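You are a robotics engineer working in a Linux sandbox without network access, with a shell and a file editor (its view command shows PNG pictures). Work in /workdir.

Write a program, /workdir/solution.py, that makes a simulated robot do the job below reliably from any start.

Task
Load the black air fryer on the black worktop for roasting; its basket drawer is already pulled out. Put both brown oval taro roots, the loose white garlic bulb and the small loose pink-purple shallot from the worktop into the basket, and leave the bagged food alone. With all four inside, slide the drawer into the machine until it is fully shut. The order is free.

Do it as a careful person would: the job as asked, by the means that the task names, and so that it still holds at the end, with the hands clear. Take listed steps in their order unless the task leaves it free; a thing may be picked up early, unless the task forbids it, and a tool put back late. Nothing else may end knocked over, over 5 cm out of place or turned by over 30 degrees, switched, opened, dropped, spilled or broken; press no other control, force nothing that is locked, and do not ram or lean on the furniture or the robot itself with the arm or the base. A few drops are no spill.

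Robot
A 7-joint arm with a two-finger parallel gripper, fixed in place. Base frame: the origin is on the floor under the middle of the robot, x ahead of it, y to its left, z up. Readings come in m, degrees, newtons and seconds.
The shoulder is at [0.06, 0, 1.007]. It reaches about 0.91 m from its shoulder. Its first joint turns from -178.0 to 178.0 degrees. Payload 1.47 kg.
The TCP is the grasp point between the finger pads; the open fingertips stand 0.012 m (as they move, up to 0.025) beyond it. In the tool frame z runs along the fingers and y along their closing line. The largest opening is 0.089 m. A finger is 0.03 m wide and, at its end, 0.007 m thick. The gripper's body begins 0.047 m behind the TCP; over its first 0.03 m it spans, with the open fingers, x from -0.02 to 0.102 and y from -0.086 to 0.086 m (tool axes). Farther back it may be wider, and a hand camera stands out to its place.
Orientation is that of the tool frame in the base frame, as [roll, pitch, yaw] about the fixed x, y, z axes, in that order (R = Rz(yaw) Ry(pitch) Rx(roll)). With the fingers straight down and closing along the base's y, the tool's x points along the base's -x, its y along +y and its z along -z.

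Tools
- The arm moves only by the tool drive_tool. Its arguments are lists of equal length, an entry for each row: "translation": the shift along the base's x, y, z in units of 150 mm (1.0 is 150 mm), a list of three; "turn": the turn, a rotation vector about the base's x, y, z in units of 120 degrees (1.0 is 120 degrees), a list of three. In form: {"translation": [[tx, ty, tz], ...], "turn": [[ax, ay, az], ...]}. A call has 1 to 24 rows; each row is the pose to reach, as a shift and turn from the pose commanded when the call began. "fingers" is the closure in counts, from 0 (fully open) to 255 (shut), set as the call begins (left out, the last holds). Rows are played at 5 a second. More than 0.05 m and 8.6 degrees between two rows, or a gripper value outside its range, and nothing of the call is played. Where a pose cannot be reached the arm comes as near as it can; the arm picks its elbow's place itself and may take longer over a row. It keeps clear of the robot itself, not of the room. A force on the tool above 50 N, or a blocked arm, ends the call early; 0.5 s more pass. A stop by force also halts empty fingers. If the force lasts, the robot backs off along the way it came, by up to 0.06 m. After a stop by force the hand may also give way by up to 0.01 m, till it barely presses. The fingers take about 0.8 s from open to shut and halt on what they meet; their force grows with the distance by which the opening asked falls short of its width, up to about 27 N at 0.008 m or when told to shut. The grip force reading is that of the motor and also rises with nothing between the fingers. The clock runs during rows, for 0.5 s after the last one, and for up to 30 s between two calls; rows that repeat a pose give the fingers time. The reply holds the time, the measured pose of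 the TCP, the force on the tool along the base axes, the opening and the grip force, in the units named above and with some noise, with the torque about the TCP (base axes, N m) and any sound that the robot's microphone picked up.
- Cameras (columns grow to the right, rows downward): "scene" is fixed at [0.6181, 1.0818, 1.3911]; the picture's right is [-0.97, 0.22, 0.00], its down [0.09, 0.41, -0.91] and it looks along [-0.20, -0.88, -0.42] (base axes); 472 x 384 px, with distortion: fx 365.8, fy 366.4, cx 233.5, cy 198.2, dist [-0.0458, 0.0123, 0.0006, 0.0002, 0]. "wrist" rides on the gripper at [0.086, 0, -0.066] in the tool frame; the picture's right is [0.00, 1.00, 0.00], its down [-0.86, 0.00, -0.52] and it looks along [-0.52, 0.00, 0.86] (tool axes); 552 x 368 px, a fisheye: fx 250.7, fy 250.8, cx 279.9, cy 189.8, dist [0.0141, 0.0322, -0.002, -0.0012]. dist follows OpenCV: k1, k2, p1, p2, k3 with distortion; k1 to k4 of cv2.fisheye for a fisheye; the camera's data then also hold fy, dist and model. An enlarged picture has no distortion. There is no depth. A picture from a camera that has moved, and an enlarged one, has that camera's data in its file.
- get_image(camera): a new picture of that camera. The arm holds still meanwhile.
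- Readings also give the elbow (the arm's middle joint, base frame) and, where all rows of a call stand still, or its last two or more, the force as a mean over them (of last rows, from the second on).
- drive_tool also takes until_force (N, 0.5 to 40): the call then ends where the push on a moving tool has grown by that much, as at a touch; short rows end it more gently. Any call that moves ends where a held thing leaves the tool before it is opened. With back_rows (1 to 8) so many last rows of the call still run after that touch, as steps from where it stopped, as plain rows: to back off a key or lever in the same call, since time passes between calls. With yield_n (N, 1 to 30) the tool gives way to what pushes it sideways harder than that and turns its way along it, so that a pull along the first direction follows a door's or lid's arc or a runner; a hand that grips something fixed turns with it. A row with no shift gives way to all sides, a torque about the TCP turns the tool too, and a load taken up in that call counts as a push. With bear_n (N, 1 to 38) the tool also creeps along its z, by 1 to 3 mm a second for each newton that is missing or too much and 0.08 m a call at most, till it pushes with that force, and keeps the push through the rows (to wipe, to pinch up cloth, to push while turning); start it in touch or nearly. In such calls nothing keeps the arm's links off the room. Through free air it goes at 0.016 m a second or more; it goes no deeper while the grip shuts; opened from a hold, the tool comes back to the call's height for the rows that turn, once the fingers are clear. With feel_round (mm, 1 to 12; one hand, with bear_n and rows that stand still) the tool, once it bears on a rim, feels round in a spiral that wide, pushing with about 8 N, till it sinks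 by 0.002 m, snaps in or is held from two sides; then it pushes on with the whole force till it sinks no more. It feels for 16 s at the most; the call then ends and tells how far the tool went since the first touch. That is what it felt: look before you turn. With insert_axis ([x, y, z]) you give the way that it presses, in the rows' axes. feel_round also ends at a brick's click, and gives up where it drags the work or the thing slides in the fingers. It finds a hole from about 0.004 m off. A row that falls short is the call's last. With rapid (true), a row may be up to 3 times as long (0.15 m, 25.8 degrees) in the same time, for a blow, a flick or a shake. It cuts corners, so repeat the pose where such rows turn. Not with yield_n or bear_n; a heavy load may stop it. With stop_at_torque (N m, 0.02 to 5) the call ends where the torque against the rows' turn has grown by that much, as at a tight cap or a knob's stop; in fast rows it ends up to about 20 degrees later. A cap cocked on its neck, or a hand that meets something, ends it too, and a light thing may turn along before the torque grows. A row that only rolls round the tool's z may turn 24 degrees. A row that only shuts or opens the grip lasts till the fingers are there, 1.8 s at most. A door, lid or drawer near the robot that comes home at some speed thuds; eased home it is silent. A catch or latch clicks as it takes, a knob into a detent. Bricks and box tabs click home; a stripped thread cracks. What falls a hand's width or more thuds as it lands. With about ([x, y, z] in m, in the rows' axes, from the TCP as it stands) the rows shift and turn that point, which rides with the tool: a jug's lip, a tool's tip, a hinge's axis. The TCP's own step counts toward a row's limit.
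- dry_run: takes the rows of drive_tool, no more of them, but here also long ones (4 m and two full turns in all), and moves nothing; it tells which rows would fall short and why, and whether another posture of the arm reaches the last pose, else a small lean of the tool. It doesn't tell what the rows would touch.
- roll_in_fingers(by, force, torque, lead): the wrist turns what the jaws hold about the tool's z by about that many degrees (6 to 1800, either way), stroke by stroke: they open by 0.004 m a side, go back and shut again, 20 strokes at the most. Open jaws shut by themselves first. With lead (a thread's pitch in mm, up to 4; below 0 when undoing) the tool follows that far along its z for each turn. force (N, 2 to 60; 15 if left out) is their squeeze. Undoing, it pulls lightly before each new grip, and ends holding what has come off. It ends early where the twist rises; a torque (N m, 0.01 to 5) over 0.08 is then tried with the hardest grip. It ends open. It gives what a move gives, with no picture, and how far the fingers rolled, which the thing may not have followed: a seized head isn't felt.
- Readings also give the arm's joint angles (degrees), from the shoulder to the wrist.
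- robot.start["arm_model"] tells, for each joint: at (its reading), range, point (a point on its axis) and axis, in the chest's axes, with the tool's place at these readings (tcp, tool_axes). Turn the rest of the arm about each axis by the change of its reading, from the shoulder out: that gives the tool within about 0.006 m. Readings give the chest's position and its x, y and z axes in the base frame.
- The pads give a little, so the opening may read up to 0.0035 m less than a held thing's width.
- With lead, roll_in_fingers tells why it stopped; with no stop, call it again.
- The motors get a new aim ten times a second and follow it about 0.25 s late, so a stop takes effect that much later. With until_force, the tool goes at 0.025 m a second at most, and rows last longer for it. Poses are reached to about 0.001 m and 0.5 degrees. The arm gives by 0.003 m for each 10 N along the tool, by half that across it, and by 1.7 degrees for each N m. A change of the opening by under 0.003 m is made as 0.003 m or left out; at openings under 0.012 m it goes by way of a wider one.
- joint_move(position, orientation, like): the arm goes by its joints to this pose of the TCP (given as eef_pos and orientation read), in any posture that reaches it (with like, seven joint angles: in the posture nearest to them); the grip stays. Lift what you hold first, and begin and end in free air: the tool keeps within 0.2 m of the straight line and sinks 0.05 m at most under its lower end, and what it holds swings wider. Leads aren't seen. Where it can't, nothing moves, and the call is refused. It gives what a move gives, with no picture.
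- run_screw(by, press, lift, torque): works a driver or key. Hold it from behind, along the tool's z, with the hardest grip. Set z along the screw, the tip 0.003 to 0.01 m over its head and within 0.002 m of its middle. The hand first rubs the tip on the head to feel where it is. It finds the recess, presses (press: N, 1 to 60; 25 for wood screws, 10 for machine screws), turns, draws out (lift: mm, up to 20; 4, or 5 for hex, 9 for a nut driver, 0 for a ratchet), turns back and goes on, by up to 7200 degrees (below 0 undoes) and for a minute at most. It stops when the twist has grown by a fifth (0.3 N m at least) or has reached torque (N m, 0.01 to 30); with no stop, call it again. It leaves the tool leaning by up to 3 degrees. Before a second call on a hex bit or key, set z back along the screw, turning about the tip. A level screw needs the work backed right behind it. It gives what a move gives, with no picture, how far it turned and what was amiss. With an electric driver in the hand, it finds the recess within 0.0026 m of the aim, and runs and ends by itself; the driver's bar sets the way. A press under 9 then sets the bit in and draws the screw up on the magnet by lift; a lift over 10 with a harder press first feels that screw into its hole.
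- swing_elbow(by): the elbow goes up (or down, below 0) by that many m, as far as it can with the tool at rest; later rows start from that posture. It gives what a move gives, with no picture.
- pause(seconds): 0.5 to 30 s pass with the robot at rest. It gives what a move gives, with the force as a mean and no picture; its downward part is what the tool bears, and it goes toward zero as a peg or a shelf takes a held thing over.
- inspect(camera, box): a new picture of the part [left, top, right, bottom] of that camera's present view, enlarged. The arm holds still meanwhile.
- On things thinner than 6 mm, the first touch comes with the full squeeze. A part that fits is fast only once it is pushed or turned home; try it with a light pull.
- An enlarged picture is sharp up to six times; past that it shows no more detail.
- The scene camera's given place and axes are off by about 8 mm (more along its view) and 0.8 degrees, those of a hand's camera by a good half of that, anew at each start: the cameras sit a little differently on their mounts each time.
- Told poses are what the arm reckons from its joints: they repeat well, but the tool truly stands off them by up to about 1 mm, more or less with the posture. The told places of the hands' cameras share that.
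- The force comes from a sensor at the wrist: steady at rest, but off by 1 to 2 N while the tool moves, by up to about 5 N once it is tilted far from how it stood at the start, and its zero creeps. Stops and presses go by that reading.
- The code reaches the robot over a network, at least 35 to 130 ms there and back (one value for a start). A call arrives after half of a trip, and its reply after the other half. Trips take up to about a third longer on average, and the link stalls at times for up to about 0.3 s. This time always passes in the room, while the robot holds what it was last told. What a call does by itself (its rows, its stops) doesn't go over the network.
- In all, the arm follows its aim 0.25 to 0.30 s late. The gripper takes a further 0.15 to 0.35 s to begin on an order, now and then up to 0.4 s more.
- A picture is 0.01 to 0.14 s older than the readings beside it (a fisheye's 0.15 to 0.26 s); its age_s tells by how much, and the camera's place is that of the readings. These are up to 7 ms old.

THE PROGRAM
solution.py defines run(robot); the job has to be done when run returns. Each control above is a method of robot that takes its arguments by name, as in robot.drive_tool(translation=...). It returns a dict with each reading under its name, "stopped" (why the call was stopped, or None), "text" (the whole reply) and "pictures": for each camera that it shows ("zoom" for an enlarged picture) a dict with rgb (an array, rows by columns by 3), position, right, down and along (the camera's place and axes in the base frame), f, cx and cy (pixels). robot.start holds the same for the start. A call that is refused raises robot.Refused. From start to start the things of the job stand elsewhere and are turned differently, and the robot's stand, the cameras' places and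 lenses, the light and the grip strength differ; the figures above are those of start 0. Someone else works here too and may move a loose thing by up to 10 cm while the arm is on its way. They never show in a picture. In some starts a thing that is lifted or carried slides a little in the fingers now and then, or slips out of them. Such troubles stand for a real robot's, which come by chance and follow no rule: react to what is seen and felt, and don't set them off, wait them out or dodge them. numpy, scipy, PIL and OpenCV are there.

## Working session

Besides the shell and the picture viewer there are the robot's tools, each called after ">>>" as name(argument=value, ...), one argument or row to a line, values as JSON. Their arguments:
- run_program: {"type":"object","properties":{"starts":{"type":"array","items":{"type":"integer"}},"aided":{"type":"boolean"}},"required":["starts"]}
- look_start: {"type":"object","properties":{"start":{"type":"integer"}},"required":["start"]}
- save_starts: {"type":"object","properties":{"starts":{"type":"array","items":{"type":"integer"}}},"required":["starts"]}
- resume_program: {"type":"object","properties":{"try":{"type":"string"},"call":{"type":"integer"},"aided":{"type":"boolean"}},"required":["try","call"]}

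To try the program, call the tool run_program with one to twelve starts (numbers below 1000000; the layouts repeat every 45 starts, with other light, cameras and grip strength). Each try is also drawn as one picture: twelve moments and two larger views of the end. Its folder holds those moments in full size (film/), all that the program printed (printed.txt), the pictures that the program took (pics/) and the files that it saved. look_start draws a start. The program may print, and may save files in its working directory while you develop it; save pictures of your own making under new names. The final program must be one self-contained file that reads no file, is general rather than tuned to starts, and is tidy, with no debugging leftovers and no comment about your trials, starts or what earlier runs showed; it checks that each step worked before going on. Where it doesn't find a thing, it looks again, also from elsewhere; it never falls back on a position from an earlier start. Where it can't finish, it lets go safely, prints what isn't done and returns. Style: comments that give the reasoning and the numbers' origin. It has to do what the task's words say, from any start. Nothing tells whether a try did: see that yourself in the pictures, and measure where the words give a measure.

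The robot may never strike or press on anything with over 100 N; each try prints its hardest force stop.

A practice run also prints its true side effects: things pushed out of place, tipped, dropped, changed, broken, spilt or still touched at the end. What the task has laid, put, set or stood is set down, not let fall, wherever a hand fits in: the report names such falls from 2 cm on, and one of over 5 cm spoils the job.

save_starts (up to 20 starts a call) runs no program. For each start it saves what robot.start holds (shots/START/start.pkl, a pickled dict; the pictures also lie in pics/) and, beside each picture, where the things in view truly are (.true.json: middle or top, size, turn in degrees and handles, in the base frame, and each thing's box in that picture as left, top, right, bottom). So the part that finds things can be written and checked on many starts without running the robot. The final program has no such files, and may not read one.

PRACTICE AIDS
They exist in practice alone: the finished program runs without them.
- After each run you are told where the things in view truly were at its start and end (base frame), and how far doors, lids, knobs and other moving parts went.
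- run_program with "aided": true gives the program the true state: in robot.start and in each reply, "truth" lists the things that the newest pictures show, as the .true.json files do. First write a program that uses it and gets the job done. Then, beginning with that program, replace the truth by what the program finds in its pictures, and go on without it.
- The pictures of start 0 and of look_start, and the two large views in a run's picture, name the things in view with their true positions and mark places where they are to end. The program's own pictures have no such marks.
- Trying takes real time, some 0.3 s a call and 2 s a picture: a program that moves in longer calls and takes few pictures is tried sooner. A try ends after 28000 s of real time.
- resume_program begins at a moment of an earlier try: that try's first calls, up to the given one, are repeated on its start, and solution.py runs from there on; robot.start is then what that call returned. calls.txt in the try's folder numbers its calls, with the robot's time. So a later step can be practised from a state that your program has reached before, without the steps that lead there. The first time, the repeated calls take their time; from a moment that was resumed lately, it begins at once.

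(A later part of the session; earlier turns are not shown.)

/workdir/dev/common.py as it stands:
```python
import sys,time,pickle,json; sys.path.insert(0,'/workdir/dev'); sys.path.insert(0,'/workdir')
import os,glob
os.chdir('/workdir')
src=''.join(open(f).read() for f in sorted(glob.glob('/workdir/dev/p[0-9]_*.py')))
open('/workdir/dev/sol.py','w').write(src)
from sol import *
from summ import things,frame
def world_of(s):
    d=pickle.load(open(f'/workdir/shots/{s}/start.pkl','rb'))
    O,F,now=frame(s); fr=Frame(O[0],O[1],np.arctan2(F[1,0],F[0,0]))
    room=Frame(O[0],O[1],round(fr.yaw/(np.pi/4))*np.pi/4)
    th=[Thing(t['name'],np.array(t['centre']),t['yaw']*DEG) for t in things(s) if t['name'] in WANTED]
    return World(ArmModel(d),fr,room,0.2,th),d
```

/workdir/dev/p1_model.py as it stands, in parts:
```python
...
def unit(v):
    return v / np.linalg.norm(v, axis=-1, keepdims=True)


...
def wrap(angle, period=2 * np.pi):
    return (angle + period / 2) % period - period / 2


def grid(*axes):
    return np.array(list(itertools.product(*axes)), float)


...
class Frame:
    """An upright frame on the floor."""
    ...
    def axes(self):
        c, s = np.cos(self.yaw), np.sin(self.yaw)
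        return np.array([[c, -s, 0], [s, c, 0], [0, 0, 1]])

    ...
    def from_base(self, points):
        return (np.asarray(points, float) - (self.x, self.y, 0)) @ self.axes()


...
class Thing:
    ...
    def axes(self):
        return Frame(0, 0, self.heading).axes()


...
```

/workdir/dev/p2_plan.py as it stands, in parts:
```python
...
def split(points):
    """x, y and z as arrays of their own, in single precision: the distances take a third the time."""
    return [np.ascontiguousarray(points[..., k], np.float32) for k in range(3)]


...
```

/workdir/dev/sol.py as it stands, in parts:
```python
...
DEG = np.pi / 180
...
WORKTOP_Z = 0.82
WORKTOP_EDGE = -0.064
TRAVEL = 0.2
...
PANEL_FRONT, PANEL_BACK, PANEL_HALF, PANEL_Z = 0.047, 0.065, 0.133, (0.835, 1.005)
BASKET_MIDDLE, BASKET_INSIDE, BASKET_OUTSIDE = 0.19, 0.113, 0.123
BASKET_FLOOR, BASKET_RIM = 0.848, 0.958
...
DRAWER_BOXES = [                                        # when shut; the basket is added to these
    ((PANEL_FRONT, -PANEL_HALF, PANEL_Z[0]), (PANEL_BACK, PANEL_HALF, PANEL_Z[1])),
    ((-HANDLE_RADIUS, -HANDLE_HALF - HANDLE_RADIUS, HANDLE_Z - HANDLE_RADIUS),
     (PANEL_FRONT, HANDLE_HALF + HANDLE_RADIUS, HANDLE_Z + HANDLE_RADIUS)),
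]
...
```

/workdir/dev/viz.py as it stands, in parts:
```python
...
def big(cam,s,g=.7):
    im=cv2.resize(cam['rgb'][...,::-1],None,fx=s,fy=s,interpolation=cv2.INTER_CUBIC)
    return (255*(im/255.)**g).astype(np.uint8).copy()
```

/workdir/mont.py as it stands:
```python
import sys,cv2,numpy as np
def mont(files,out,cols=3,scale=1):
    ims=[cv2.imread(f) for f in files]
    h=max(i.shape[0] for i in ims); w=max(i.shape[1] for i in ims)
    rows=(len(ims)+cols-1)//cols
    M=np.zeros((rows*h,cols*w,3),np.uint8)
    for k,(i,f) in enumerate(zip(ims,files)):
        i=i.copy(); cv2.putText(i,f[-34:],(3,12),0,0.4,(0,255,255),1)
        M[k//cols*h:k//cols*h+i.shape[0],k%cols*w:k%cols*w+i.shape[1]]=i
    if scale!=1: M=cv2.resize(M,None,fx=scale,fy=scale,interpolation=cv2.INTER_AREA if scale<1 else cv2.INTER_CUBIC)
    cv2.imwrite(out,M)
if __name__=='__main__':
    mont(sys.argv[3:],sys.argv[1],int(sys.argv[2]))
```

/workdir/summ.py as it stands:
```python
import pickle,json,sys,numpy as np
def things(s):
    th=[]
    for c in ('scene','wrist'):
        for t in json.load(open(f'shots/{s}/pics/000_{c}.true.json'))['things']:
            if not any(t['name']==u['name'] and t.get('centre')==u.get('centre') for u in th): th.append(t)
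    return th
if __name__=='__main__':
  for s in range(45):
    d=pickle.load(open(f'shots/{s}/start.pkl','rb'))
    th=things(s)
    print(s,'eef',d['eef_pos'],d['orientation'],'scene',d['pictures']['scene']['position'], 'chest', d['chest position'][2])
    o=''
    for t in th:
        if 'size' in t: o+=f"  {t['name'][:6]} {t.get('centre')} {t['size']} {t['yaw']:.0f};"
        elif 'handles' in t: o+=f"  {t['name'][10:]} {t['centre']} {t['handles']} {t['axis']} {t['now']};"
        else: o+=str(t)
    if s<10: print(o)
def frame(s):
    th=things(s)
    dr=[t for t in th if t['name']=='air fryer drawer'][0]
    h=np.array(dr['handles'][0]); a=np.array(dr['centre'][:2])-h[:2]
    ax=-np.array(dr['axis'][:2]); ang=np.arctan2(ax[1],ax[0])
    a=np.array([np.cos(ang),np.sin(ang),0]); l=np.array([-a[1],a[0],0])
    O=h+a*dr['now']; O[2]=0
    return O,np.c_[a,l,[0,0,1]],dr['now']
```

View /workdir/v/a.png

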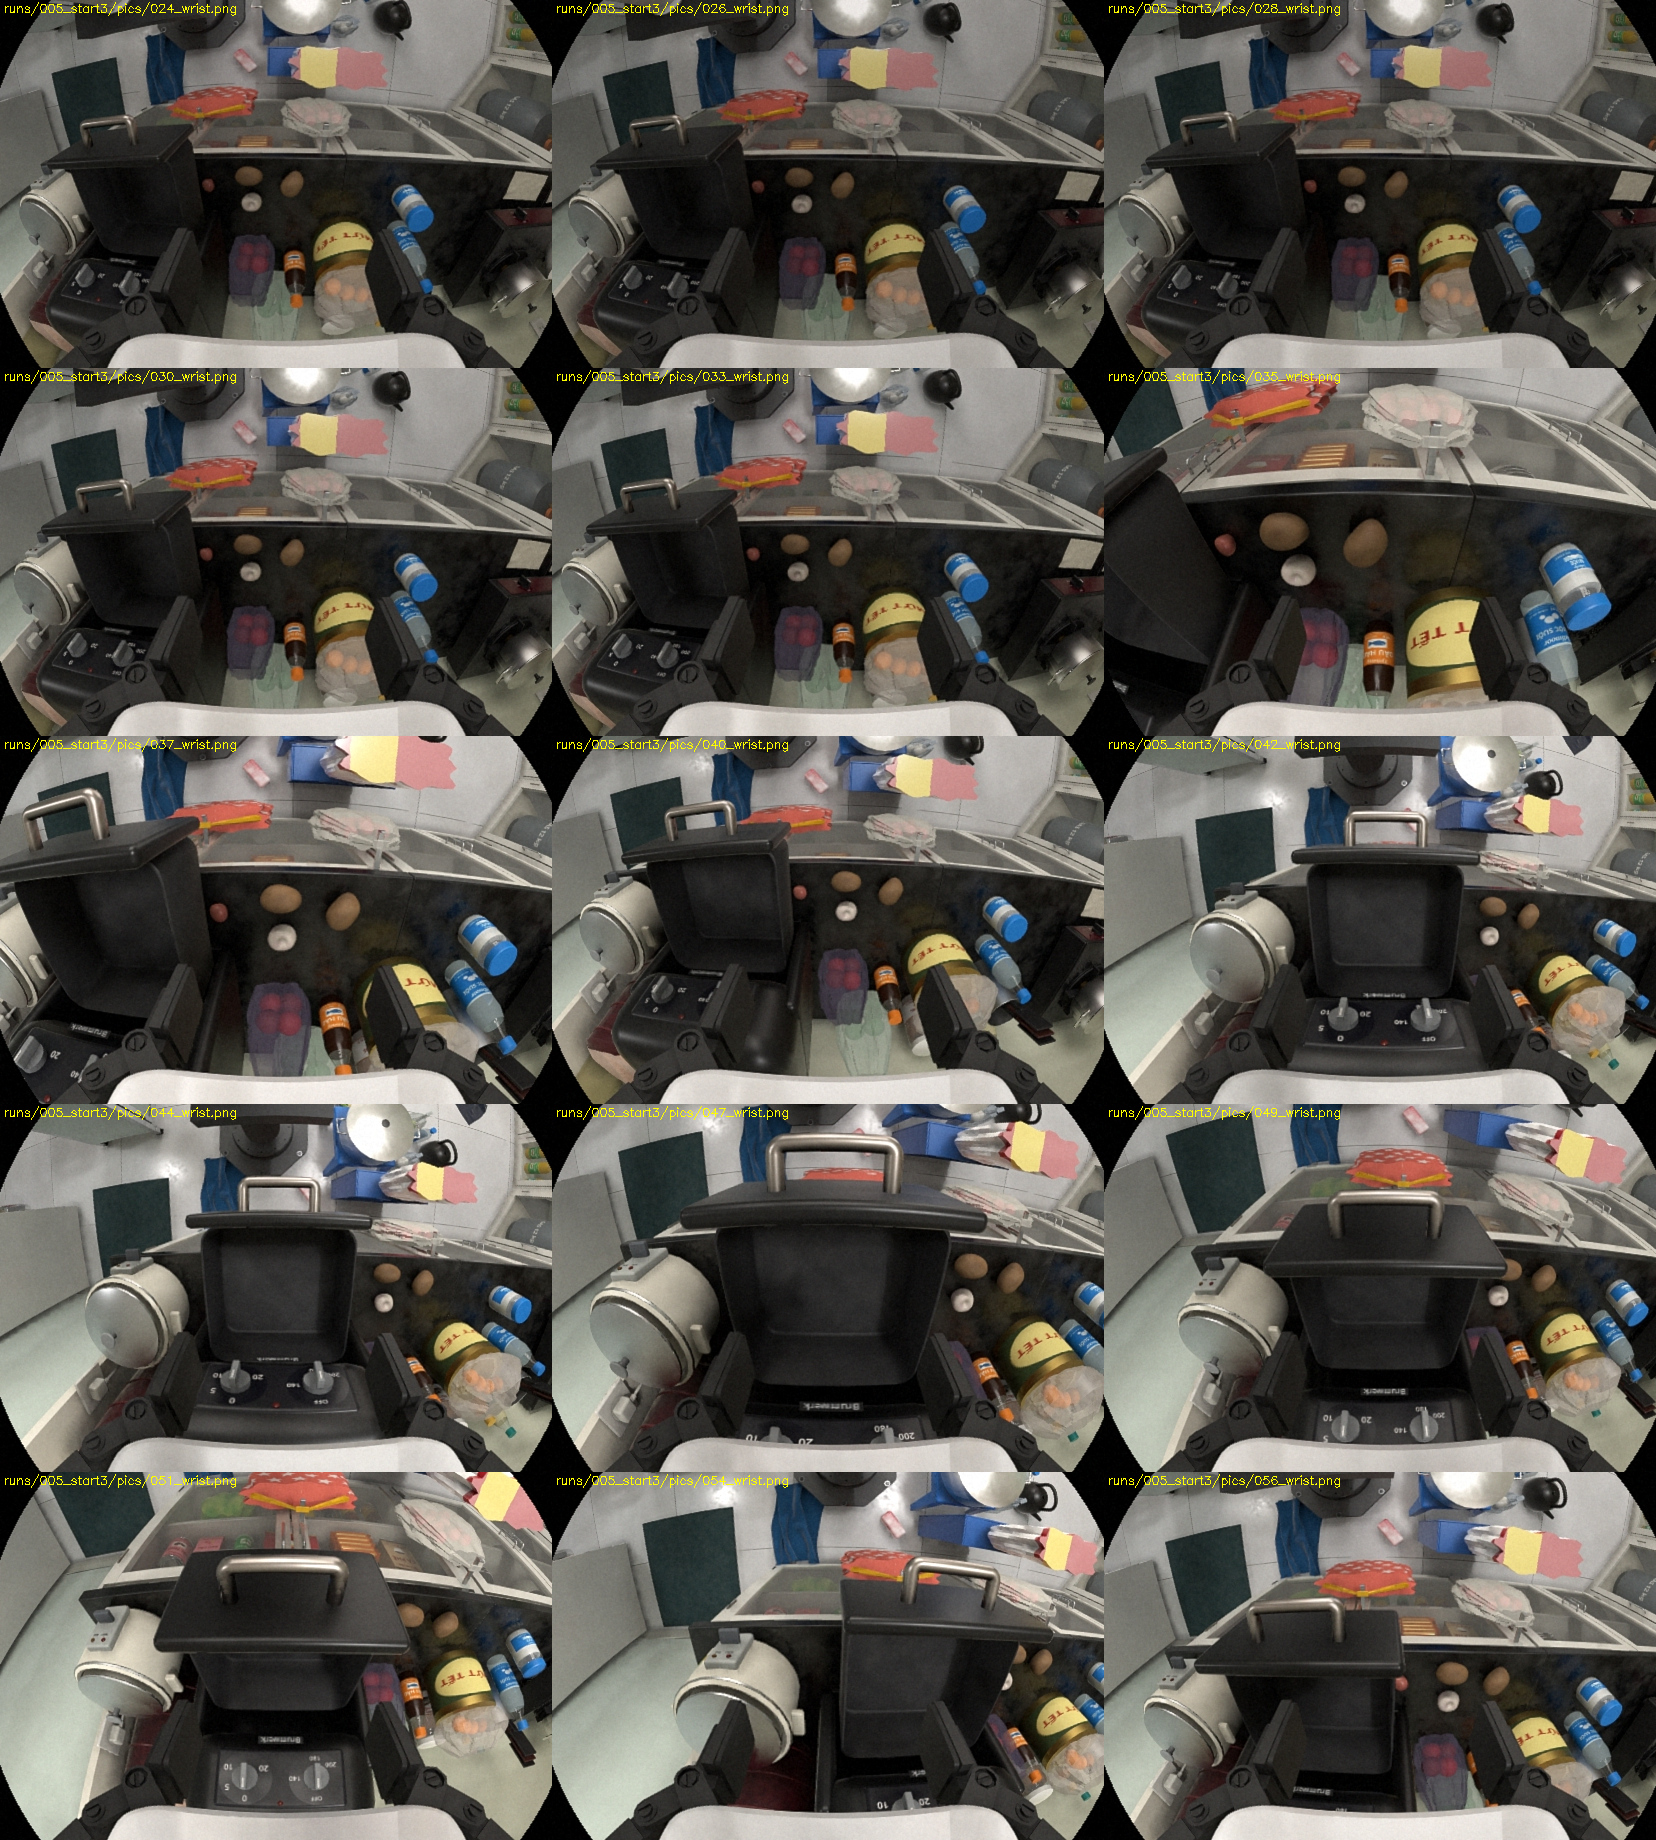

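```bash
cd /workdir && cat > dev/p3_see.py <<'E'
# ---------------------------------------------------------------------------------------------
# Pictures
# ---------------------------------------------------------------------------------------------
class View:
    """A picture with its camera."""

    def __init__(self, picture, mount=np.zeros(6)):
        self.picture, self.rgb = picture, picture["rgb"]
        self.focal = np.array([picture["f"], picture.get("fy", picture["f"])])
        self.middle = np.array([picture["cx"], picture["cy"]])
        self.fisheye = picture.get("model") == "fisheye"
        self.dist = np.array(picture["dist"], float)
        self.remount(mount)

    def remount(self, mount):
        """Correct the told place by the mount's error: a shift and a turn in the camera's axes."""
        told = np.c_[self.picture["right"], self.picture["down"], self.picture["along"]]
        self.position = self.picture["position"] + told @ mount[:3]
        self.axes = told @ Rotation.from_rotvec(mount[3:]).as_matrix()

    def project(self, points):
        """Pixels of base-frame points."""
        x, y, z = split((points - self.position) @ self.axes)
        across = np.hypot(x, y) + 1e-9
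        angle = np.arctan2(across, z)
        if self.fisheye:
            radius, terms = angle, self.dist
        else:       # the tangential terms move a pixel by less than the mount's error does
            radius, terms = np.tan(np.minimum(angle, 1.0)), self.dist[[0, 1, 4]]
        scale = radius * np.polyval(np.r_[terms[::-1], 1].astype(np.float32), radius ** 2) / across
        return np.stack([x * scale, y * scale], -1) * self.focal + self.middle

    def rays(self, pixels):
        """Base-frame directions of the wrist camera's pixels."""
        flat = (np.asarray(pixels, float) - self.middle) / self.focal
        radius = np.linalg.norm(flat, axis=-1, keepdims=True) + 1e-9
        angle = radius
        for _ in range(6):
            angle = radius / np.polyval(np.r_[self.dist[::-1], 1], angle ** 2)
        return np.concatenate([flat / radius * np.sin(angle), np.cos(angle)], -1) @ self.axes.T

    def on_level(self, pixels, z):
        rays = self.rays(pixels)
        return self.position + rays * (z - self.position[2]) / np.minimum(rays[..., 2:], -1e-3)

    def sample(self, image, points):
        """An image's values where points show, and 0 outside the picture."""
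        pixels = self.project(points).astype(np.float32)
        rows = pixels.reshape(len(pixels), -1, 2)
        return cv2.remap(image, rows, None, cv2.INTER_LINEAR).reshape(pixels.shape[:-1] + image.shape[2:])

    @functools.cached_property
    def open_view(self):
        """Where the picture shows the room, and not the open hand or the lens's black corners."""
        mask = np.ones(self.rgb.shape[:2], np.uint8)
        if self.fisheye:
            pixels = np.dstack(np.indices(mask.shape)[::-1])
            across, down = np.moveaxis((pixels - self.middle) / self.focal, -1, 0)
            mask[np.hypot(across, down) > 1.05] = 0
            mask[down > 0.50] = 0
            mask[(down > 0.12) & (np.abs(across) > 0.28) & (np.abs(across) < 0.5 + down)] = 0
        return mask

    @functools.cached_property
    def tone(self):
        """From -1 on black things to 1 on the light ones, whatever the exposure; 0 where hidden."""
        grey = np.log(self.rgb.max(2).astype(np.float32) + 12)
        dark, light = np.percentile(grey[self.open_view > 0], (12, 80))
        return (np.clip(4 * (grey - dark) / (light - dark) - 2, -1, 1) * self.open_view).astype(np.float32)


E
cat > dev/tcoarse.py <<'E'
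from common import *
from viz import big
def placed(frames, points):
    c,s=np.cos(frames[:,2:3]),np.sin(frames[:,2:3])
    a,l,z=points.T
    return np.stack([frames[:,:1]+c*a-s*l, frames[:,1:2]+s*a+c*l, z+0*c],-1)
# learn which points tell
if __name__=='__main__':
    ims=[]
    for s in (0,5,11,16,23,30,36,41):
        w,d=world_of(s)
        for c in ('scene','wrist'):
            v=View(d['pictures'][c]); im=np.uint8(127+127*v.tone); cv2.imwrite(f'v/t_{s}_{c}.png',im); ims.append(f'v/t_{s}_{c}.png')
    from mont import mont; mont(ims,'v/a.png',4,0.8)
    for s in range(45):
        w,d=world_of(s); p=d['pictures']['scene']
        print(s,w.fryer.from_base(p['position']).round(2),(p['along']@w.fryer.axes()).round(2),round(p['f']),p['rgb'].shape,'wrist',d['pictures']['wrist']['rgb'].shape,round(d['pictures']['wrist']['f']),w.fryer.from_base(d['pictures']['wrist']['position']).round(2))
E
python dev/tcoarse.py
```

```text
0 [0.07 0.99 1.39] [-0.2  -0.88 -0.42] 366 (384, 472, 3) wrist (368, 552, 3) 251 [-0.42  0.15  1.37]
1 [-0.13  0.86  1.3 ] [ 0.08 -0.94 -0.32] 368 (384, 472, 3) wrist (368, 552, 3) 251 [-0.17 -0.12  1.31]
2 [-0.25  0.93  1.36] [ 0.19 -0.91 -0.38] 390 (384, 472, 3) wrist (368, 552, 3) 251 [-0.36  0.19  1.29]
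3 [-0.08  1.21  1.55] [-0.01 -0.91 -0.42] 498 (384, 472, 3) wrist (368, 552, 3) 251 [-0.33 -0.    1.38]
4 [-0.12  0.96  1.41] [ 0.03 -0.9  -0.44] 366 (384, 472, 3) wrist (368, 552, 3) 251 [-0.28  0.26  1.3 ]
5 [-0.35  1.33  1.53] [ 0.25 -0.88 -0.4 ] 498 (384, 472, 3) wrist (368, 552, 3) 251 [-0.29  0.03  1.38]
6 [0.12 1.03 1.38] [-0.23 -0.88 -0.41] 365 (384, 472, 3) wrist (368, 552, 3) 251 [-0.33  0.03  1.39]
7 [-0.13  1.05  1.42] [ 0.07 -0.9  -0.43] 378 (384, 472, 3) wrist (368, 552, 3) 251 [-0.48  0.19  1.35]
8 [-0.39  1.07  1.34] [ 0.32 -0.89 -0.33] 423 (384, 472, 3) wrist (368, 552, 3) 251 [-0.52  0.21  1.37]
9 [-0.21  0.89  1.43] [ 0.22 -0.88 -0.42] 412 (384, 472, 3) wrist (368, 552, 3) 251 [-0.44  0.12  1.37]
10 [-0.3   1.    1.32] [ 0.24 -0.91 -0.33] 392 (384, 472, 3) wrist (368, 552, 3) 251 [-0.43  0.21  1.34]
11 [0.01 0.92 1.38] [-0.06 -0.91 -0.41] 367 (384, 472, 3) wrist (368, 552, 3) 251 [-0.3  -0.    1.35]
12 [-0.08  0.97  1.37] [ 0.01 -0.91 -0.41] 362 (384, 472, 3) wrist (368, 552, 3) 251 [-0.27 -0.07  1.38]
13 [0.11 0.96 1.34] [-0.25 -0.9  -0.37] 375 (384, 472, 3) wrist (368, 552, 3) 251 [-0.33  0.29  1.29]
14 [-0.23  0.95  1.28] [ 0.2  -0.93 -0.3 ] 381 (384, 472, 3) wrist (368, 552, 3) 251 [-0.18  0.12  1.29]
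15 [-0.83  0.81  1.27] [ 0.76 -0.61 -0.22] 498 (384, 472, 3) wrist (368, 552, 3) 251 [-0.5   0.2   1.36]
16 [0.19 0.99 1.41] [-0.38 -0.81 -0.44] 362 (384, 472, 3) wrist (368, 552, 3) 251 [-0.42  0.27  1.27]
17 [-0.19  1.01  1.33] [ 0.15 -0.93 -0.34] 391 (384, 472, 3) wrist (368, 552, 3) 251 [-0.5   0.25  1.27]
18 [-0.01  1.06  1.31] [-0.13 -0.93 -0.35] 363 (384, 472, 3) wrist (368, 552, 3) 251 [-0.33  0.18  1.31]
19 [0.05 0.99 1.43] [-0.2  -0.86 -0.47] 354 (384, 472, 3) wrist (368, 552, 3) 251 [-0.26  0.18  1.29]
20 [0.18 0.98 1.4 ] [-0.31 -0.85 -0.42] 370 (384, 472, 3) wrist (368, 552, 3) 251 [-0.34  0.02  1.35]
21 [0.01 0.95 1.3 ] [-0.12 -0.94 -0.31] 388 (384, 472, 3) wrist (368, 552, 3) 251 [-0.27 -0.03  1.38]
22 [0.24 0.95 1.4 ] [-0.44 -0.79 -0.42] 381 (384, 472, 3) wrist (368, 552, 3) 251 [-0.53  0.23  1.35]
23 [0.21 0.94 1.37] [-0.38 -0.84 -0.39] 382 (384, 472, 3) wrist (368, 552, 3) 251 [-0.35  0.11  1.37]
24 [-0.11  1.01  1.27] [ 0.07 -0.95 -0.31] 368 (384, 472, 3) wrist (368, 552, 3) 251 [-0.17 -0.22  1.3 ]
25 [-0.27  1.05  1.27] [ 0.26 -0.92 -0.29] 391 (384, 472, 3) wrist (368, 552, 3) 251 [-0.2  -0.15  1.29]
26 [-0.26  1.25  1.5 ] [ 0.15 -0.92 -0.37] 498 (384, 472, 3) wrist (368, 552, 3) 251 [-0.27  0.1   1.29]
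27 [-0.14  0.99  1.35] [ 0.04 -0.93 -0.38] 375 (384, 472, 3) wrist (368, 552, 3) 251 [-0.37  0.28  1.27]
28 [-0.37  0.89  1.33] [ 0.36 -0.86 -0.36] 371 (384, 472, 3) wrist (368, 552, 3) 251 [-0.24  0.04  1.31]
29 [-0.05  1.04  1.36] [-0.06 -0.92 -0.39] 365 (384, 472, 3) wrist (368, 552, 3) 251 [-0.34 -0.17  1.35]
30 [-0.27  0.99  1.4 ] [ 0.21 -0.88 -0.43] 369 (384, 472, 3) wrist (368, 552, 3) 251 [-0.27 -0.04  1.34]
31 [-0.31  1.36  1.51] [ 0.2  -0.91 -0.37] 498 (384, 472, 3) wrist (368, 552, 3) 251 [-0.42  0.27  1.29]
32 [-0.28  1.01  1.36] [ 0.23 -0.9  -0.37] 396 (384, 472, 3) wrist (368, 552, 3) 251 [-0.45  0.27  1.3 ]
33 [-0.22  1.    1.42] [ 0.16 -0.88 -0.44] 372 (384, 472, 3) wrist (368, 552, 3) 251 [-0.5   0.15  1.35]
34 [-0.23  0.91  1.35] [ 0.27 -0.88 -0.39] 360 (384, 472, 3) wrist (368, 552, 3) 251 [-0.2  -0.24  1.27]
35 [-0.04  1.    1.41] [-0.06 -0.89 -0.46] 347 (384, 472, 3) wrist (368, 552, 3) 251 [-0.31  0.29  1.27]
36 [-0.15  0.95  1.32] [ 0.11 -0.93 -0.34] 378 (384, 472, 3) wrist (368, 552, 3) 251 [-0.2   0.06  1.31]
37 [-0.23  1.03  1.37] [ 0.1  -0.92 -0.38] 385 (384, 472, 3) wrist (368, 552, 3) 251 [-0.42  0.14  1.37]
38 [-0.42  1.24  1.58] [ 0.28 -0.86 -0.43] 498 (384, 472, 3) wrist (368, 552, 3) 251 [-0.34  0.3   1.31]
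39 [0.03 0.98 1.42] [-0.13 -0.88 -0.46] 354 (384, 472, 3) wrist (368, 552, 3) 251 [-0.21 -0.16  1.31]
40 [-0.27  0.91  1.41] [ 0.25 -0.87 -0.42] 388 (384, 472, 3) wrist (368, 552, 3) 251 [-0.18  0.15  1.3 ]
41 [-0.17  1.03  1.36] [ 0.12 -0.91 -0.39] 369 (384, 472, 3) wrist (368, 552, 3) 251 [-0.34 -0.21  1.37]
42 [-0.08  1.01  1.42] [ 0.02 -0.88 -0.47] 343 (384, 472, 3) wrist (368, 552, 3) 251 [-0.2  -0.17  1.32]
43 [-0.85  0.59  1.31] [ 0.85 -0.46 -0.26] 470 (384, 472, 3) wrist (368, 552, 3) 251 [-0.39  0.31  1.27]
44 [-0.26  1.28  1.57] [ 0.1  -0.9  -0.43] 498 (384, 472, 3) wrist (368, 552, 3) 251 [-0.42  0.33  1.27]
```

View /workdir/v/a.png

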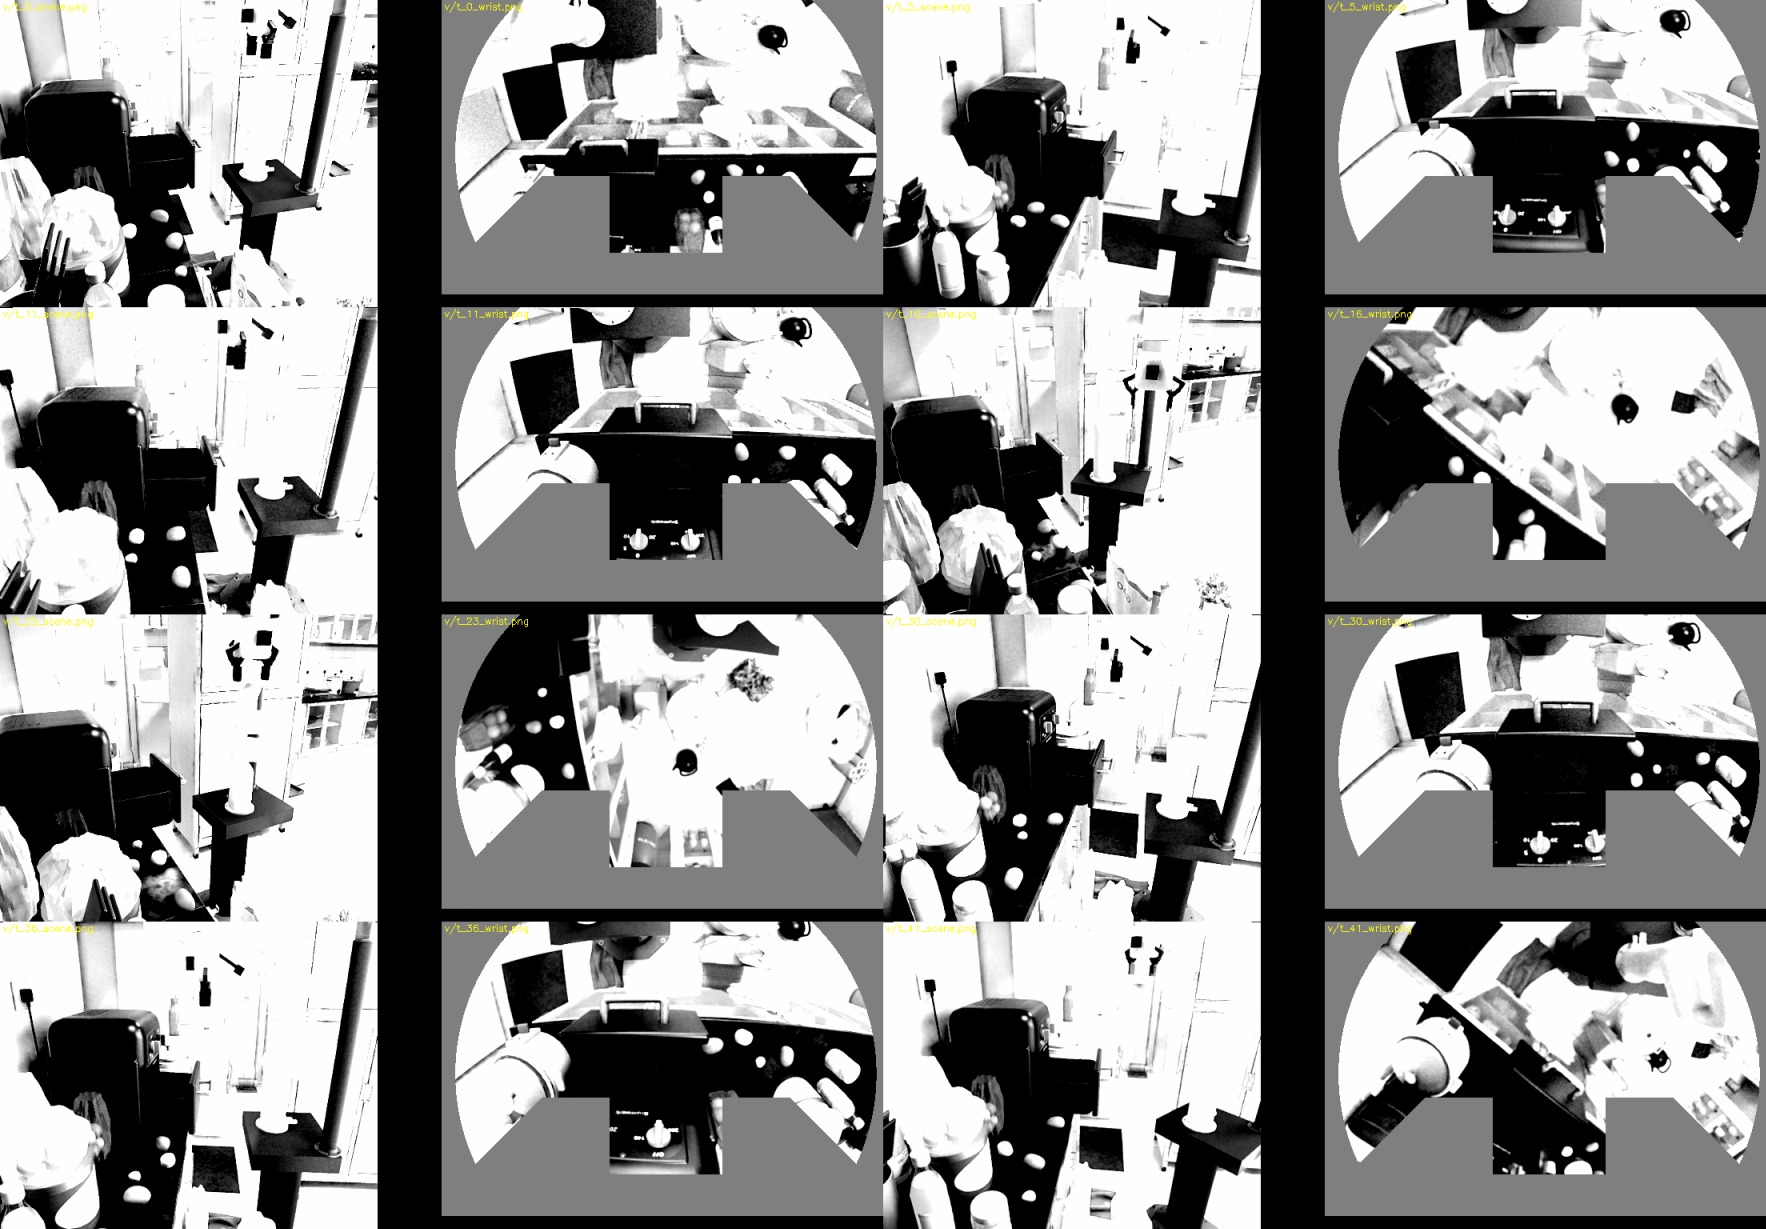

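```bash
cd /workdir && cat > dev/p4_find.py <<'E'
# ---------------------------------------------------------------------------------------------
# Finding the fryer. A "fit" is its frame (x, y, yaw) and how far the drawer stands out.
# ---------------------------------------------------------------------------------------------
BLACK_POINTS = np.vstack([
    grid((0.08, 0.16, 0.24, 0.32), (-0.12, 0, 0.12), (0.96, 1.06, 1.17)),       # in the housing
    grid((-0.10, -0.04, 0.02), (-0.10, 0, 0.10), (0.87, 0.94)),                 # in the basket
    grid((-0.05, -0.01, 0.03), np.linspace(0.18, 0.54, 7), [WORKTOP_Z])])
LIGHT_POINTS = np.vstack([
    grid([-0.08], np.linspace(0.25, 0.65, 9), (0.62, 0.74)),                    # cabinet's front
    grid((0.00, 0.04, 0.08), (-0.26, -0.32), (0.98, 1.02)),                     # rice cooker
    grid((0.14, 0.18, 0.22), (0.45, 0.51), (0.98, 1.03)),                       # bag of crackers
    grid((0.12, 0.22, 0.32), (-0.1, 0.1), [1.29]),                              # air over the fryer
    grid([-0.25], (-0.1, 0, 0.1), (0.93, 1.00))])                               # air before the drawer


def placed(fits, points, slides=0):
    """Base-frame places of fryer-frame points for each fit; those that slide go with the drawer."""
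    x, y, yaw, opening = fits.T[..., None]
    a, left, z = points.T
    a = a - opening * slides
    cosine, sine = np.cos(yaw), np.sin(yaw)
    return np.stack([x + cosine * a - sine * left, y + sine * a + cosine * left, z + 0 * x], -1)


def climb(score, fit, spread, rounds, count=150):
    """The best fit near a given one, by sampling round the best of the last samples."""
    rng = np.random.default_rng(0)
    spread = np.diag(np.square(spread))
    for _ in range(rounds):
        fits = rng.multivariate_normal(fit, spread, count)
        best = fits[np.argsort(-score(fits))[:count // 8]]
        spread = 0.3 * spread + 0.7 * (best - fit).T @ (best - fit) / len(best)
        fit = best.mean(0)
    return fit, score(fit[None])[0]


def rough_fit(views):
    """Where the fryer's black bulk and its light surroundings match the pictures, and how well."""
    points = np.vstack([BLACK_POINTS, LIGHT_POINTS])
    weights = np.r_[np.full(len(BLACK_POINTS), -1 / len(BLACK_POINTS)),
                    np.full(len(LIGHT_POINTS), 1 / len(LIGHT_POINTS))] / (2 * len(views))
    tones = [cv2.GaussianBlur(view.tone, (0, 0), 3) for view in views]

    def score(fits):
        at = placed(fits, points)
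        return sum(view.sample(tone, at) @ weights for view, tone in zip(views, tones))

    # Any bearing, with the drawer facing the robot and within its reach.
    a, left, yaw = grid(np.arange(0.3, 0.8, 0.04), np.arange(-0.4, 0.45, 0.04), np.arange(-180, 180, 6) * DEG).T
    fits = np.c_[a * np.cos(yaw) - left * np.sin(yaw), a * np.sin(yaw) + left * np.cos(yaw), yaw, TRAVEL + 0 * a]
    scores = np.concatenate([score(part) for part in np.array_split(fits, 20)])
    return max((climb(score, fit, (0.03, 0.03, 4 * DEG, 0), 8) for fit in fits[np.argsort(-scores)[:4]]),
               key=lambda found: found[1])+(fits,scores)


E
cat > dev/tcoarse.py <<'E'
from common import *
E=[]
for s in range(45):
    w,d=world_of(s); t0=time.time()
    fit,sc,fits,scores=rough_fit([View(p) for p in d['pictures'].values()])
    e=w.fryer.from_base([fit[0],fit[1],0]); ey=wrap(fit[2]-w.fryer.yaw)/DEG
    far=(np.hypot(fits[:,0]-w.fryer.x,fits[:,1]-w.fryer.y)>.15)|(abs(wrap(fits[:,2]-w.fryer.yaw))>20*DEG)
    E.append([e[0]*1000,e[1]*1000,ey,sc,scores[far].max()])
    print(s,np.round(E[-1],2),round(time.time()-t0,1))
E=np.array(E); print(E.mean(0),E.std(0),E.min(0),E.max(0))
E
python dev/tcoarse.py
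```

```text
0 [-52.47  -3.88  -4.28   0.53   0.43] 0.3
1 [-21.18 -38.1   -6.26   0.5    0.43] 0.3
2 [ 11.82 -35.83  -1.35   0.59   0.48] 0.3
3 [-27.97  21.51  -5.68   0.63   0.43] 0.3
4 [  0.25 -33.99   1.03   0.61   0.43] 0.3
5 [ -2.62 -30.72  -1.75   0.7    0.52] 0.3
6 [-36.82 -64.78  -7.53   0.59   0.46] 0.3
7 [-13.5   12.47  -0.53   0.53   0.42] 0.3
8 [ 15.57 -65.42  -1.88   0.56   0.47] 0.3
9 [-21.02  12.07  -1.7    0.56   0.45] 0.3
10 [-26.32 -42.97  -4.95   0.57   0.48] 0.3
11 [-28.98 -19.06  -4.     0.6    0.45] 0.3
12 [-27.09  47.5   -3.84   0.65   0.43] 0.3
13 [-17.64 -22.04  -4.74   0.52   0.39] 0.3
14 [3.54 7.77 0.53 0.66 0.49] 0.3
15 [-96.25  40.94 -13.12   0.54   0.48] 0.3
16 [-73.07  16.27  -8.11   0.47   0.37] 0.3
17 [-16.85 -61.33  -2.88   0.48   0.41] 0.3
18 [-5.58  4.84 -1.49  0.63  0.42] 0.3
19 [-28.44   2.01  -3.45   0.59   0.39] 0.3
20 [-19.83 -44.4   -3.25   0.56   0.39] 0.3
21 [-18.03  25.38  -2.43   0.64   0.45] 0.3
22 [-106.59    0.6   -14.34    0.41    0.35] 0.3
23 [-36.61   7.37  -6.66   0.48   0.37] 0.3
24 [-17.57  -1.26  -1.74   0.5    0.42] 0.3
25 [ 7.12 -1.68 -0.33  0.66  0.49] 0.3
26 [-29.29  19.73  -5.6    0.6    0.4 ] 0.3
27 [ 17.82 -51.81  -0.52   0.61   0.45] 0.3
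28 [-16.6    0.48  -0.34   0.66   0.51] 0.3
29 [-37.74 -91.56  -2.99   0.61   0.5 ] 0.3
30 [ 1.36 19.03 -0.09  0.67  0.54] 0.3
31 [  7.48 -52.78  -2.46   0.57   0.44] 0.3
32 [ -5.86 -54.67  -2.12   0.56   0.45] 0.3
33 [ 18.47 -43.38   0.26   0.53   0.42] 0.3
34 [ 13.14 -50.06  -1.55   0.53   0.43] 0.3
35 [-18.39   8.22  -3.19   0.6    0.44] 0.3
36 [  7.05 -12.6    2.     0.58   0.45] 0.3
37 [-36.71 -31.69  -5.64   0.65   0.48] 0.3
38 [19.32  0.86 -0.84  0.65  0.5 ] 0.3
39 [-35.64 -35.17  -2.47   0.54   0.44] 0.3
40 [12.28 -5.93  0.48  0.67  0.51] 0.3
41 [  8.48 -59.08  -1.76   0.62   0.52] 0.3
42 [-33.99   0.28  -3.55   0.7    0.45] 0.3
43 [-51.75  58.13  -7.17   0.52   0.44] 0.3
44 [ 12.07 -21.47  -1.09   0.62   0.43] 0.3
[-17.8814263  -14.89368062  -3.18601342   0.58241827   0.4462286 ] [27.93844562 33.11313314  3.28333634  0.0650464   0.04279368] [-106.5923367   -91.55632185  -14.34375199    0.40883286    0.35180342] [19.31937653 58.13446758  1.99914376  0.69860558  0.54048223]
```

```bash
cd /workdir && python - <<'E'
s=open('dev/p4_find.py').read()
s=s.replace("key=lambda found: found[1])+(fits,scores)","key=lambda found: found[1])")
s+='''def outline(eye, low, high, radius, spacing):
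    """Points and outward normals on the outline of a box with rounded edges, seen from eye."""
    low, high = np.add(low, radius), np.subtract(high, radius)
    found = []
    for axis, corner in itertools.product(range(3), grid((-1, 1), (-1, 1))):
        outward, length = np.insert(corner, axis, 0), high[axis] - low[axis]
        count = int(length / spacing)
        points = np.tile(np.where(outward > 0, high, low), (count, 1))
        points[:, axis] += length * (np.arange(count) + 0.5) / max(count, 1)
        sight = points - eye
        normals = unit(np.cross(sight, np.eye(3)[axis]))
        normals *= np.sign(normals @ outward)[:, None]
        found.append(np.c_[points + radius * normals, normals][(normals * outward).min(1) >= 0])
    return np.vstack(found)


# Low corner, high corner, radius of the edges.
HOUSING_SHAPE = ((0.049, -0.150, 0.900), (0.352, 0.150, 1.200), 0.045)
WORKTOP_SHAPE = ((WORKTOP_EDGE, -0.20, WORKTOP_Z - 0.025), (0.9, 0.65, WORKTOP_Z), 0.002)
PANEL_SHAPE = (*DRAWER_BOXES[0], 0.006)
BASKET_SHAPE = ((PANEL_BACK, -BASKET_OUTSIDE, 0.843), (0.31, BASKET_OUTSIDE, BASKET_RIM), 0.012)


def contrast(views, marks, straddle):
    """A score of fits: the mean step in tone across the marks, which are rows of point,
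    normal toward the lighter side, and whether it slides; one array of them for each view."""
    tones = [cv2.GaussianBlur(view.tone, (0, 0), max(straddle * view.focal[0] / 2 / np.linalg.norm(view.position - (.5,0,1)), 0.5)) for view in views]
    def score(fits):
        total = 0
        for view, tone, rows in zip(views, tones, marks):
            light, dark = (view.sample(tone, placed(fits, rows[:, :3] + side * rows[:, 3:6], rows[:, 6]))
                           for side in (straddle, -straddle))
            total = total + (light - dark).sum(1)
        return total / sum(map(len, marks)) / 2
    return score


def bulk_marks(view, fit):
    eye = Frame(*fit[:3]).from_base(view.position)
    rows = []
    for shape, slides in ((HOUSING_SHAPE, 0), (WORKTOP_SHAPE, 0), (PANEL_SHAPE, 1), (BASKET_SHAPE, 1)):
        found = outline(eye + (slides * fit[3], 0, 0), *shape, 0.02)
        rows.append(np.c_[found, np.full(len(found), slides)])
    rows = np.vstack(rows)
    return rows[(rows[:, 0] < 0.36)]


def closer_fit(views, fit):
    for straddle in (0.04, 0.02, 0.01):
        score = contrast(views, [bulk_marks(view, fit) for view in views], straddle)
        fit, found = climb(score, fit, np.array([1, 1, 2.5, 0.5]) * straddle, 8)
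    return fit, found
'''
open('dev/p4_find.py','w').write(s)
E
cat > dev/tcoarse.py <<'E'
from common import *
from viz import big
E=[]; ims=[]
for s in range(45):
    w,d=world_of(s); t0=time.time(); views=[View(p) for p in d['pictures'].values()]
    fit,sc=rough_fit(views)
    fit,sc2=closer_fit(views,fit)
    e=w.fryer.from_base([fit[0],fit[1],0]); ey=wrap(fit[2]-w.fryer.yaw)/DEG
    E.append([e[0]*1000,e[1]*1000,ey,1000*(fit[3]-frame(s)[2]),sc,sc2])
    print(s,np.round(E[-1],2),round(time.time()-t0,1))
    if s in (0,5,15,22,30,43):
      true=np.array([w.fryer.x,w.fryer.y,w.fryer.yaw,frame(s)[2]])
      for k,v in enumerate(views):
        im=big(v.picture,1); m=bulk_marks(v,fit)
        for u in v.project(placed(fit[None],m[:,:3],m[:,6])[0]): cv2.circle(im,tuple(np.int32(np.round(u))),1,(0,0,255),-1)
        cv2.imwrite(f'v/t_{s}_{k}.png',im); ims.append(f'v/t_{s}_{k}.png')
E=np.array(E); np.set_printoptions(suppress=True,precision=2); print(E.mean(0),E.std(0),E.min(0),E.max(0),sep='\n')
from mont import mont; mont(ims,'v/a.png',4)
E
python dev/tcoarse.py
```

```text
0 [ -8.82 -10.91   0.04  -3.68   0.53   0.17] 0.4
1 [  3.89 -13.44  -1.05  -4.03   0.5    0.16] 0.4
2 [ 19.98 -42.05   2.39   4.61   0.59   0.2 ] 0.4
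3 [-86.91   0.92  -4.94 -92.52   0.63   0.14] 0.4
4 [-4.75 -8.77 -0.15  7.07  0.61  0.21] 0.4
5 [ 9.1  -0.03  0.57  6.32  0.7   0.21] 0.4
6 [ -4.3  -14.14  -0.5   -4.05   0.59   0.2 ] 0.4
7 [ -3.06 159.42  -0.23  -9.62   0.53   0.17] 0.4
8 [ -1.8   91.8    0.11 -63.27   0.56   0.16] 0.4
9 [-22.31   2.27  -2.4   -4.31   0.56   0.16] 0.4
10 [ 5.44 -6.86  1.03  4.53  0.57  0.21] 0.4
11 [-94.76 -38.55 -12.25 -76.91   0.6    0.12] 0.4
12 [-77.51 -13.14  -8.11 -74.92   0.65   0.15] 0.4
13 [-2.06  6.22  0.71  0.31  0.52  0.21] 0.4
14 [-25.4  -19.78  -4.65 -40.27   0.66   0.18] 0.4
15 [-16.     2.3   -0.33   9.2    0.54   0.19] 0.4
16 [-11.82  67.45   0.79  -2.59   0.47   0.17] 0.4
17 [-5.4  77.74  0.62 -6.5   0.48  0.15] 0.4
18 [ 4.51 -8.01 -0.61 -0.14  0.63  0.16] 0.4
19 [ 34.26 -10.64   2.85  23.86   0.59   0.17] 0.4
20 [60.57 16.82  9.44 79.4   0.56  0.13] 0.4
21 [  0.14 -20.04  -0.37  -4.6    0.64   0.18] 0.5
22 [ 14.25 -16.15   2.72  12.19   0.41   0.12] 0.4
23 [-18.44  95.15  -5.18 -57.7    0.48   0.11] 0.4
24 [-68.3    0.42 -10.64 -65.84   0.5    0.11] 0.4
25 [16.7  -1.05  0.57  2.24  0.66  0.21] 0.5
26 [1.36 7.16 0.43 1.78 0.6  0.22] 0.5
27 [  5.89 -12.01   0.6    4.84   0.61   0.24] 0.5
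28 [ -7.68 -41.69   0.72   2.27   0.66   0.2 ] 0.5
29 [-9.21  0.65  0.73 16.4   0.61  0.14] 0.5
30 [ 16.44 -49.06   1.01   2.     0.67   0.23] 0.4
31 [  7.81  29.76   0.54 -12.52   0.57   0.16] 0.4
32 [-8.3200e+00 -2.2674e+02  4.6000e-01 -9.6200e+00  5.6000e-01  1.4000e-01] 0.4
33 [  0.33  74.75   2.13 -10.91   0.53   0.16] 0.4
34 [ 1.580e+00 -4.764e+01  3.000e-02 -3.340e+00  5.300e-01  1.600e-01] 0.4
35 [  3.05 115.41  -0.18  -5.91   0.6    0.16] 0.4
36 [  2.6  -22.06   0.95  -9.17   0.58   0.19] 0.4
37 [ -8.5  -39.7   -0.17  -0.46   0.65   0.2 ] 0.4
38 [19.46  2.48  1.4   9.55  0.65  0.18] 0.4
39 [-12.29 -17.26   5.72 -29.03   0.54   0.11] 0.4
40 [ 22.58 -38.68   1.74  -3.88   0.67   0.18] 0.4
41 [9.73 4.55 0.23 1.61 0.62 0.19] 0.4
42 [-4.41  0.08 -0.14  2.3   0.7   0.15] 0.4
43 [-39.36 -39.11  -3.64 -21.71   0.52   0.17] 0.4
44 [ -4.41 -35.52  -0.12 -13.98   0.62   0.2 ] 0.4
[-6.36 -0.84 -0.38 -9.8   0.58  0.17]
[28.56 56.48  3.58 29.42  0.07  0.03]
[ -94.76 -226.74  -12.25  -92.52    0.41    0.11]
[ 60.57 159.42   9.44  79.4    0.7    0.24]
```

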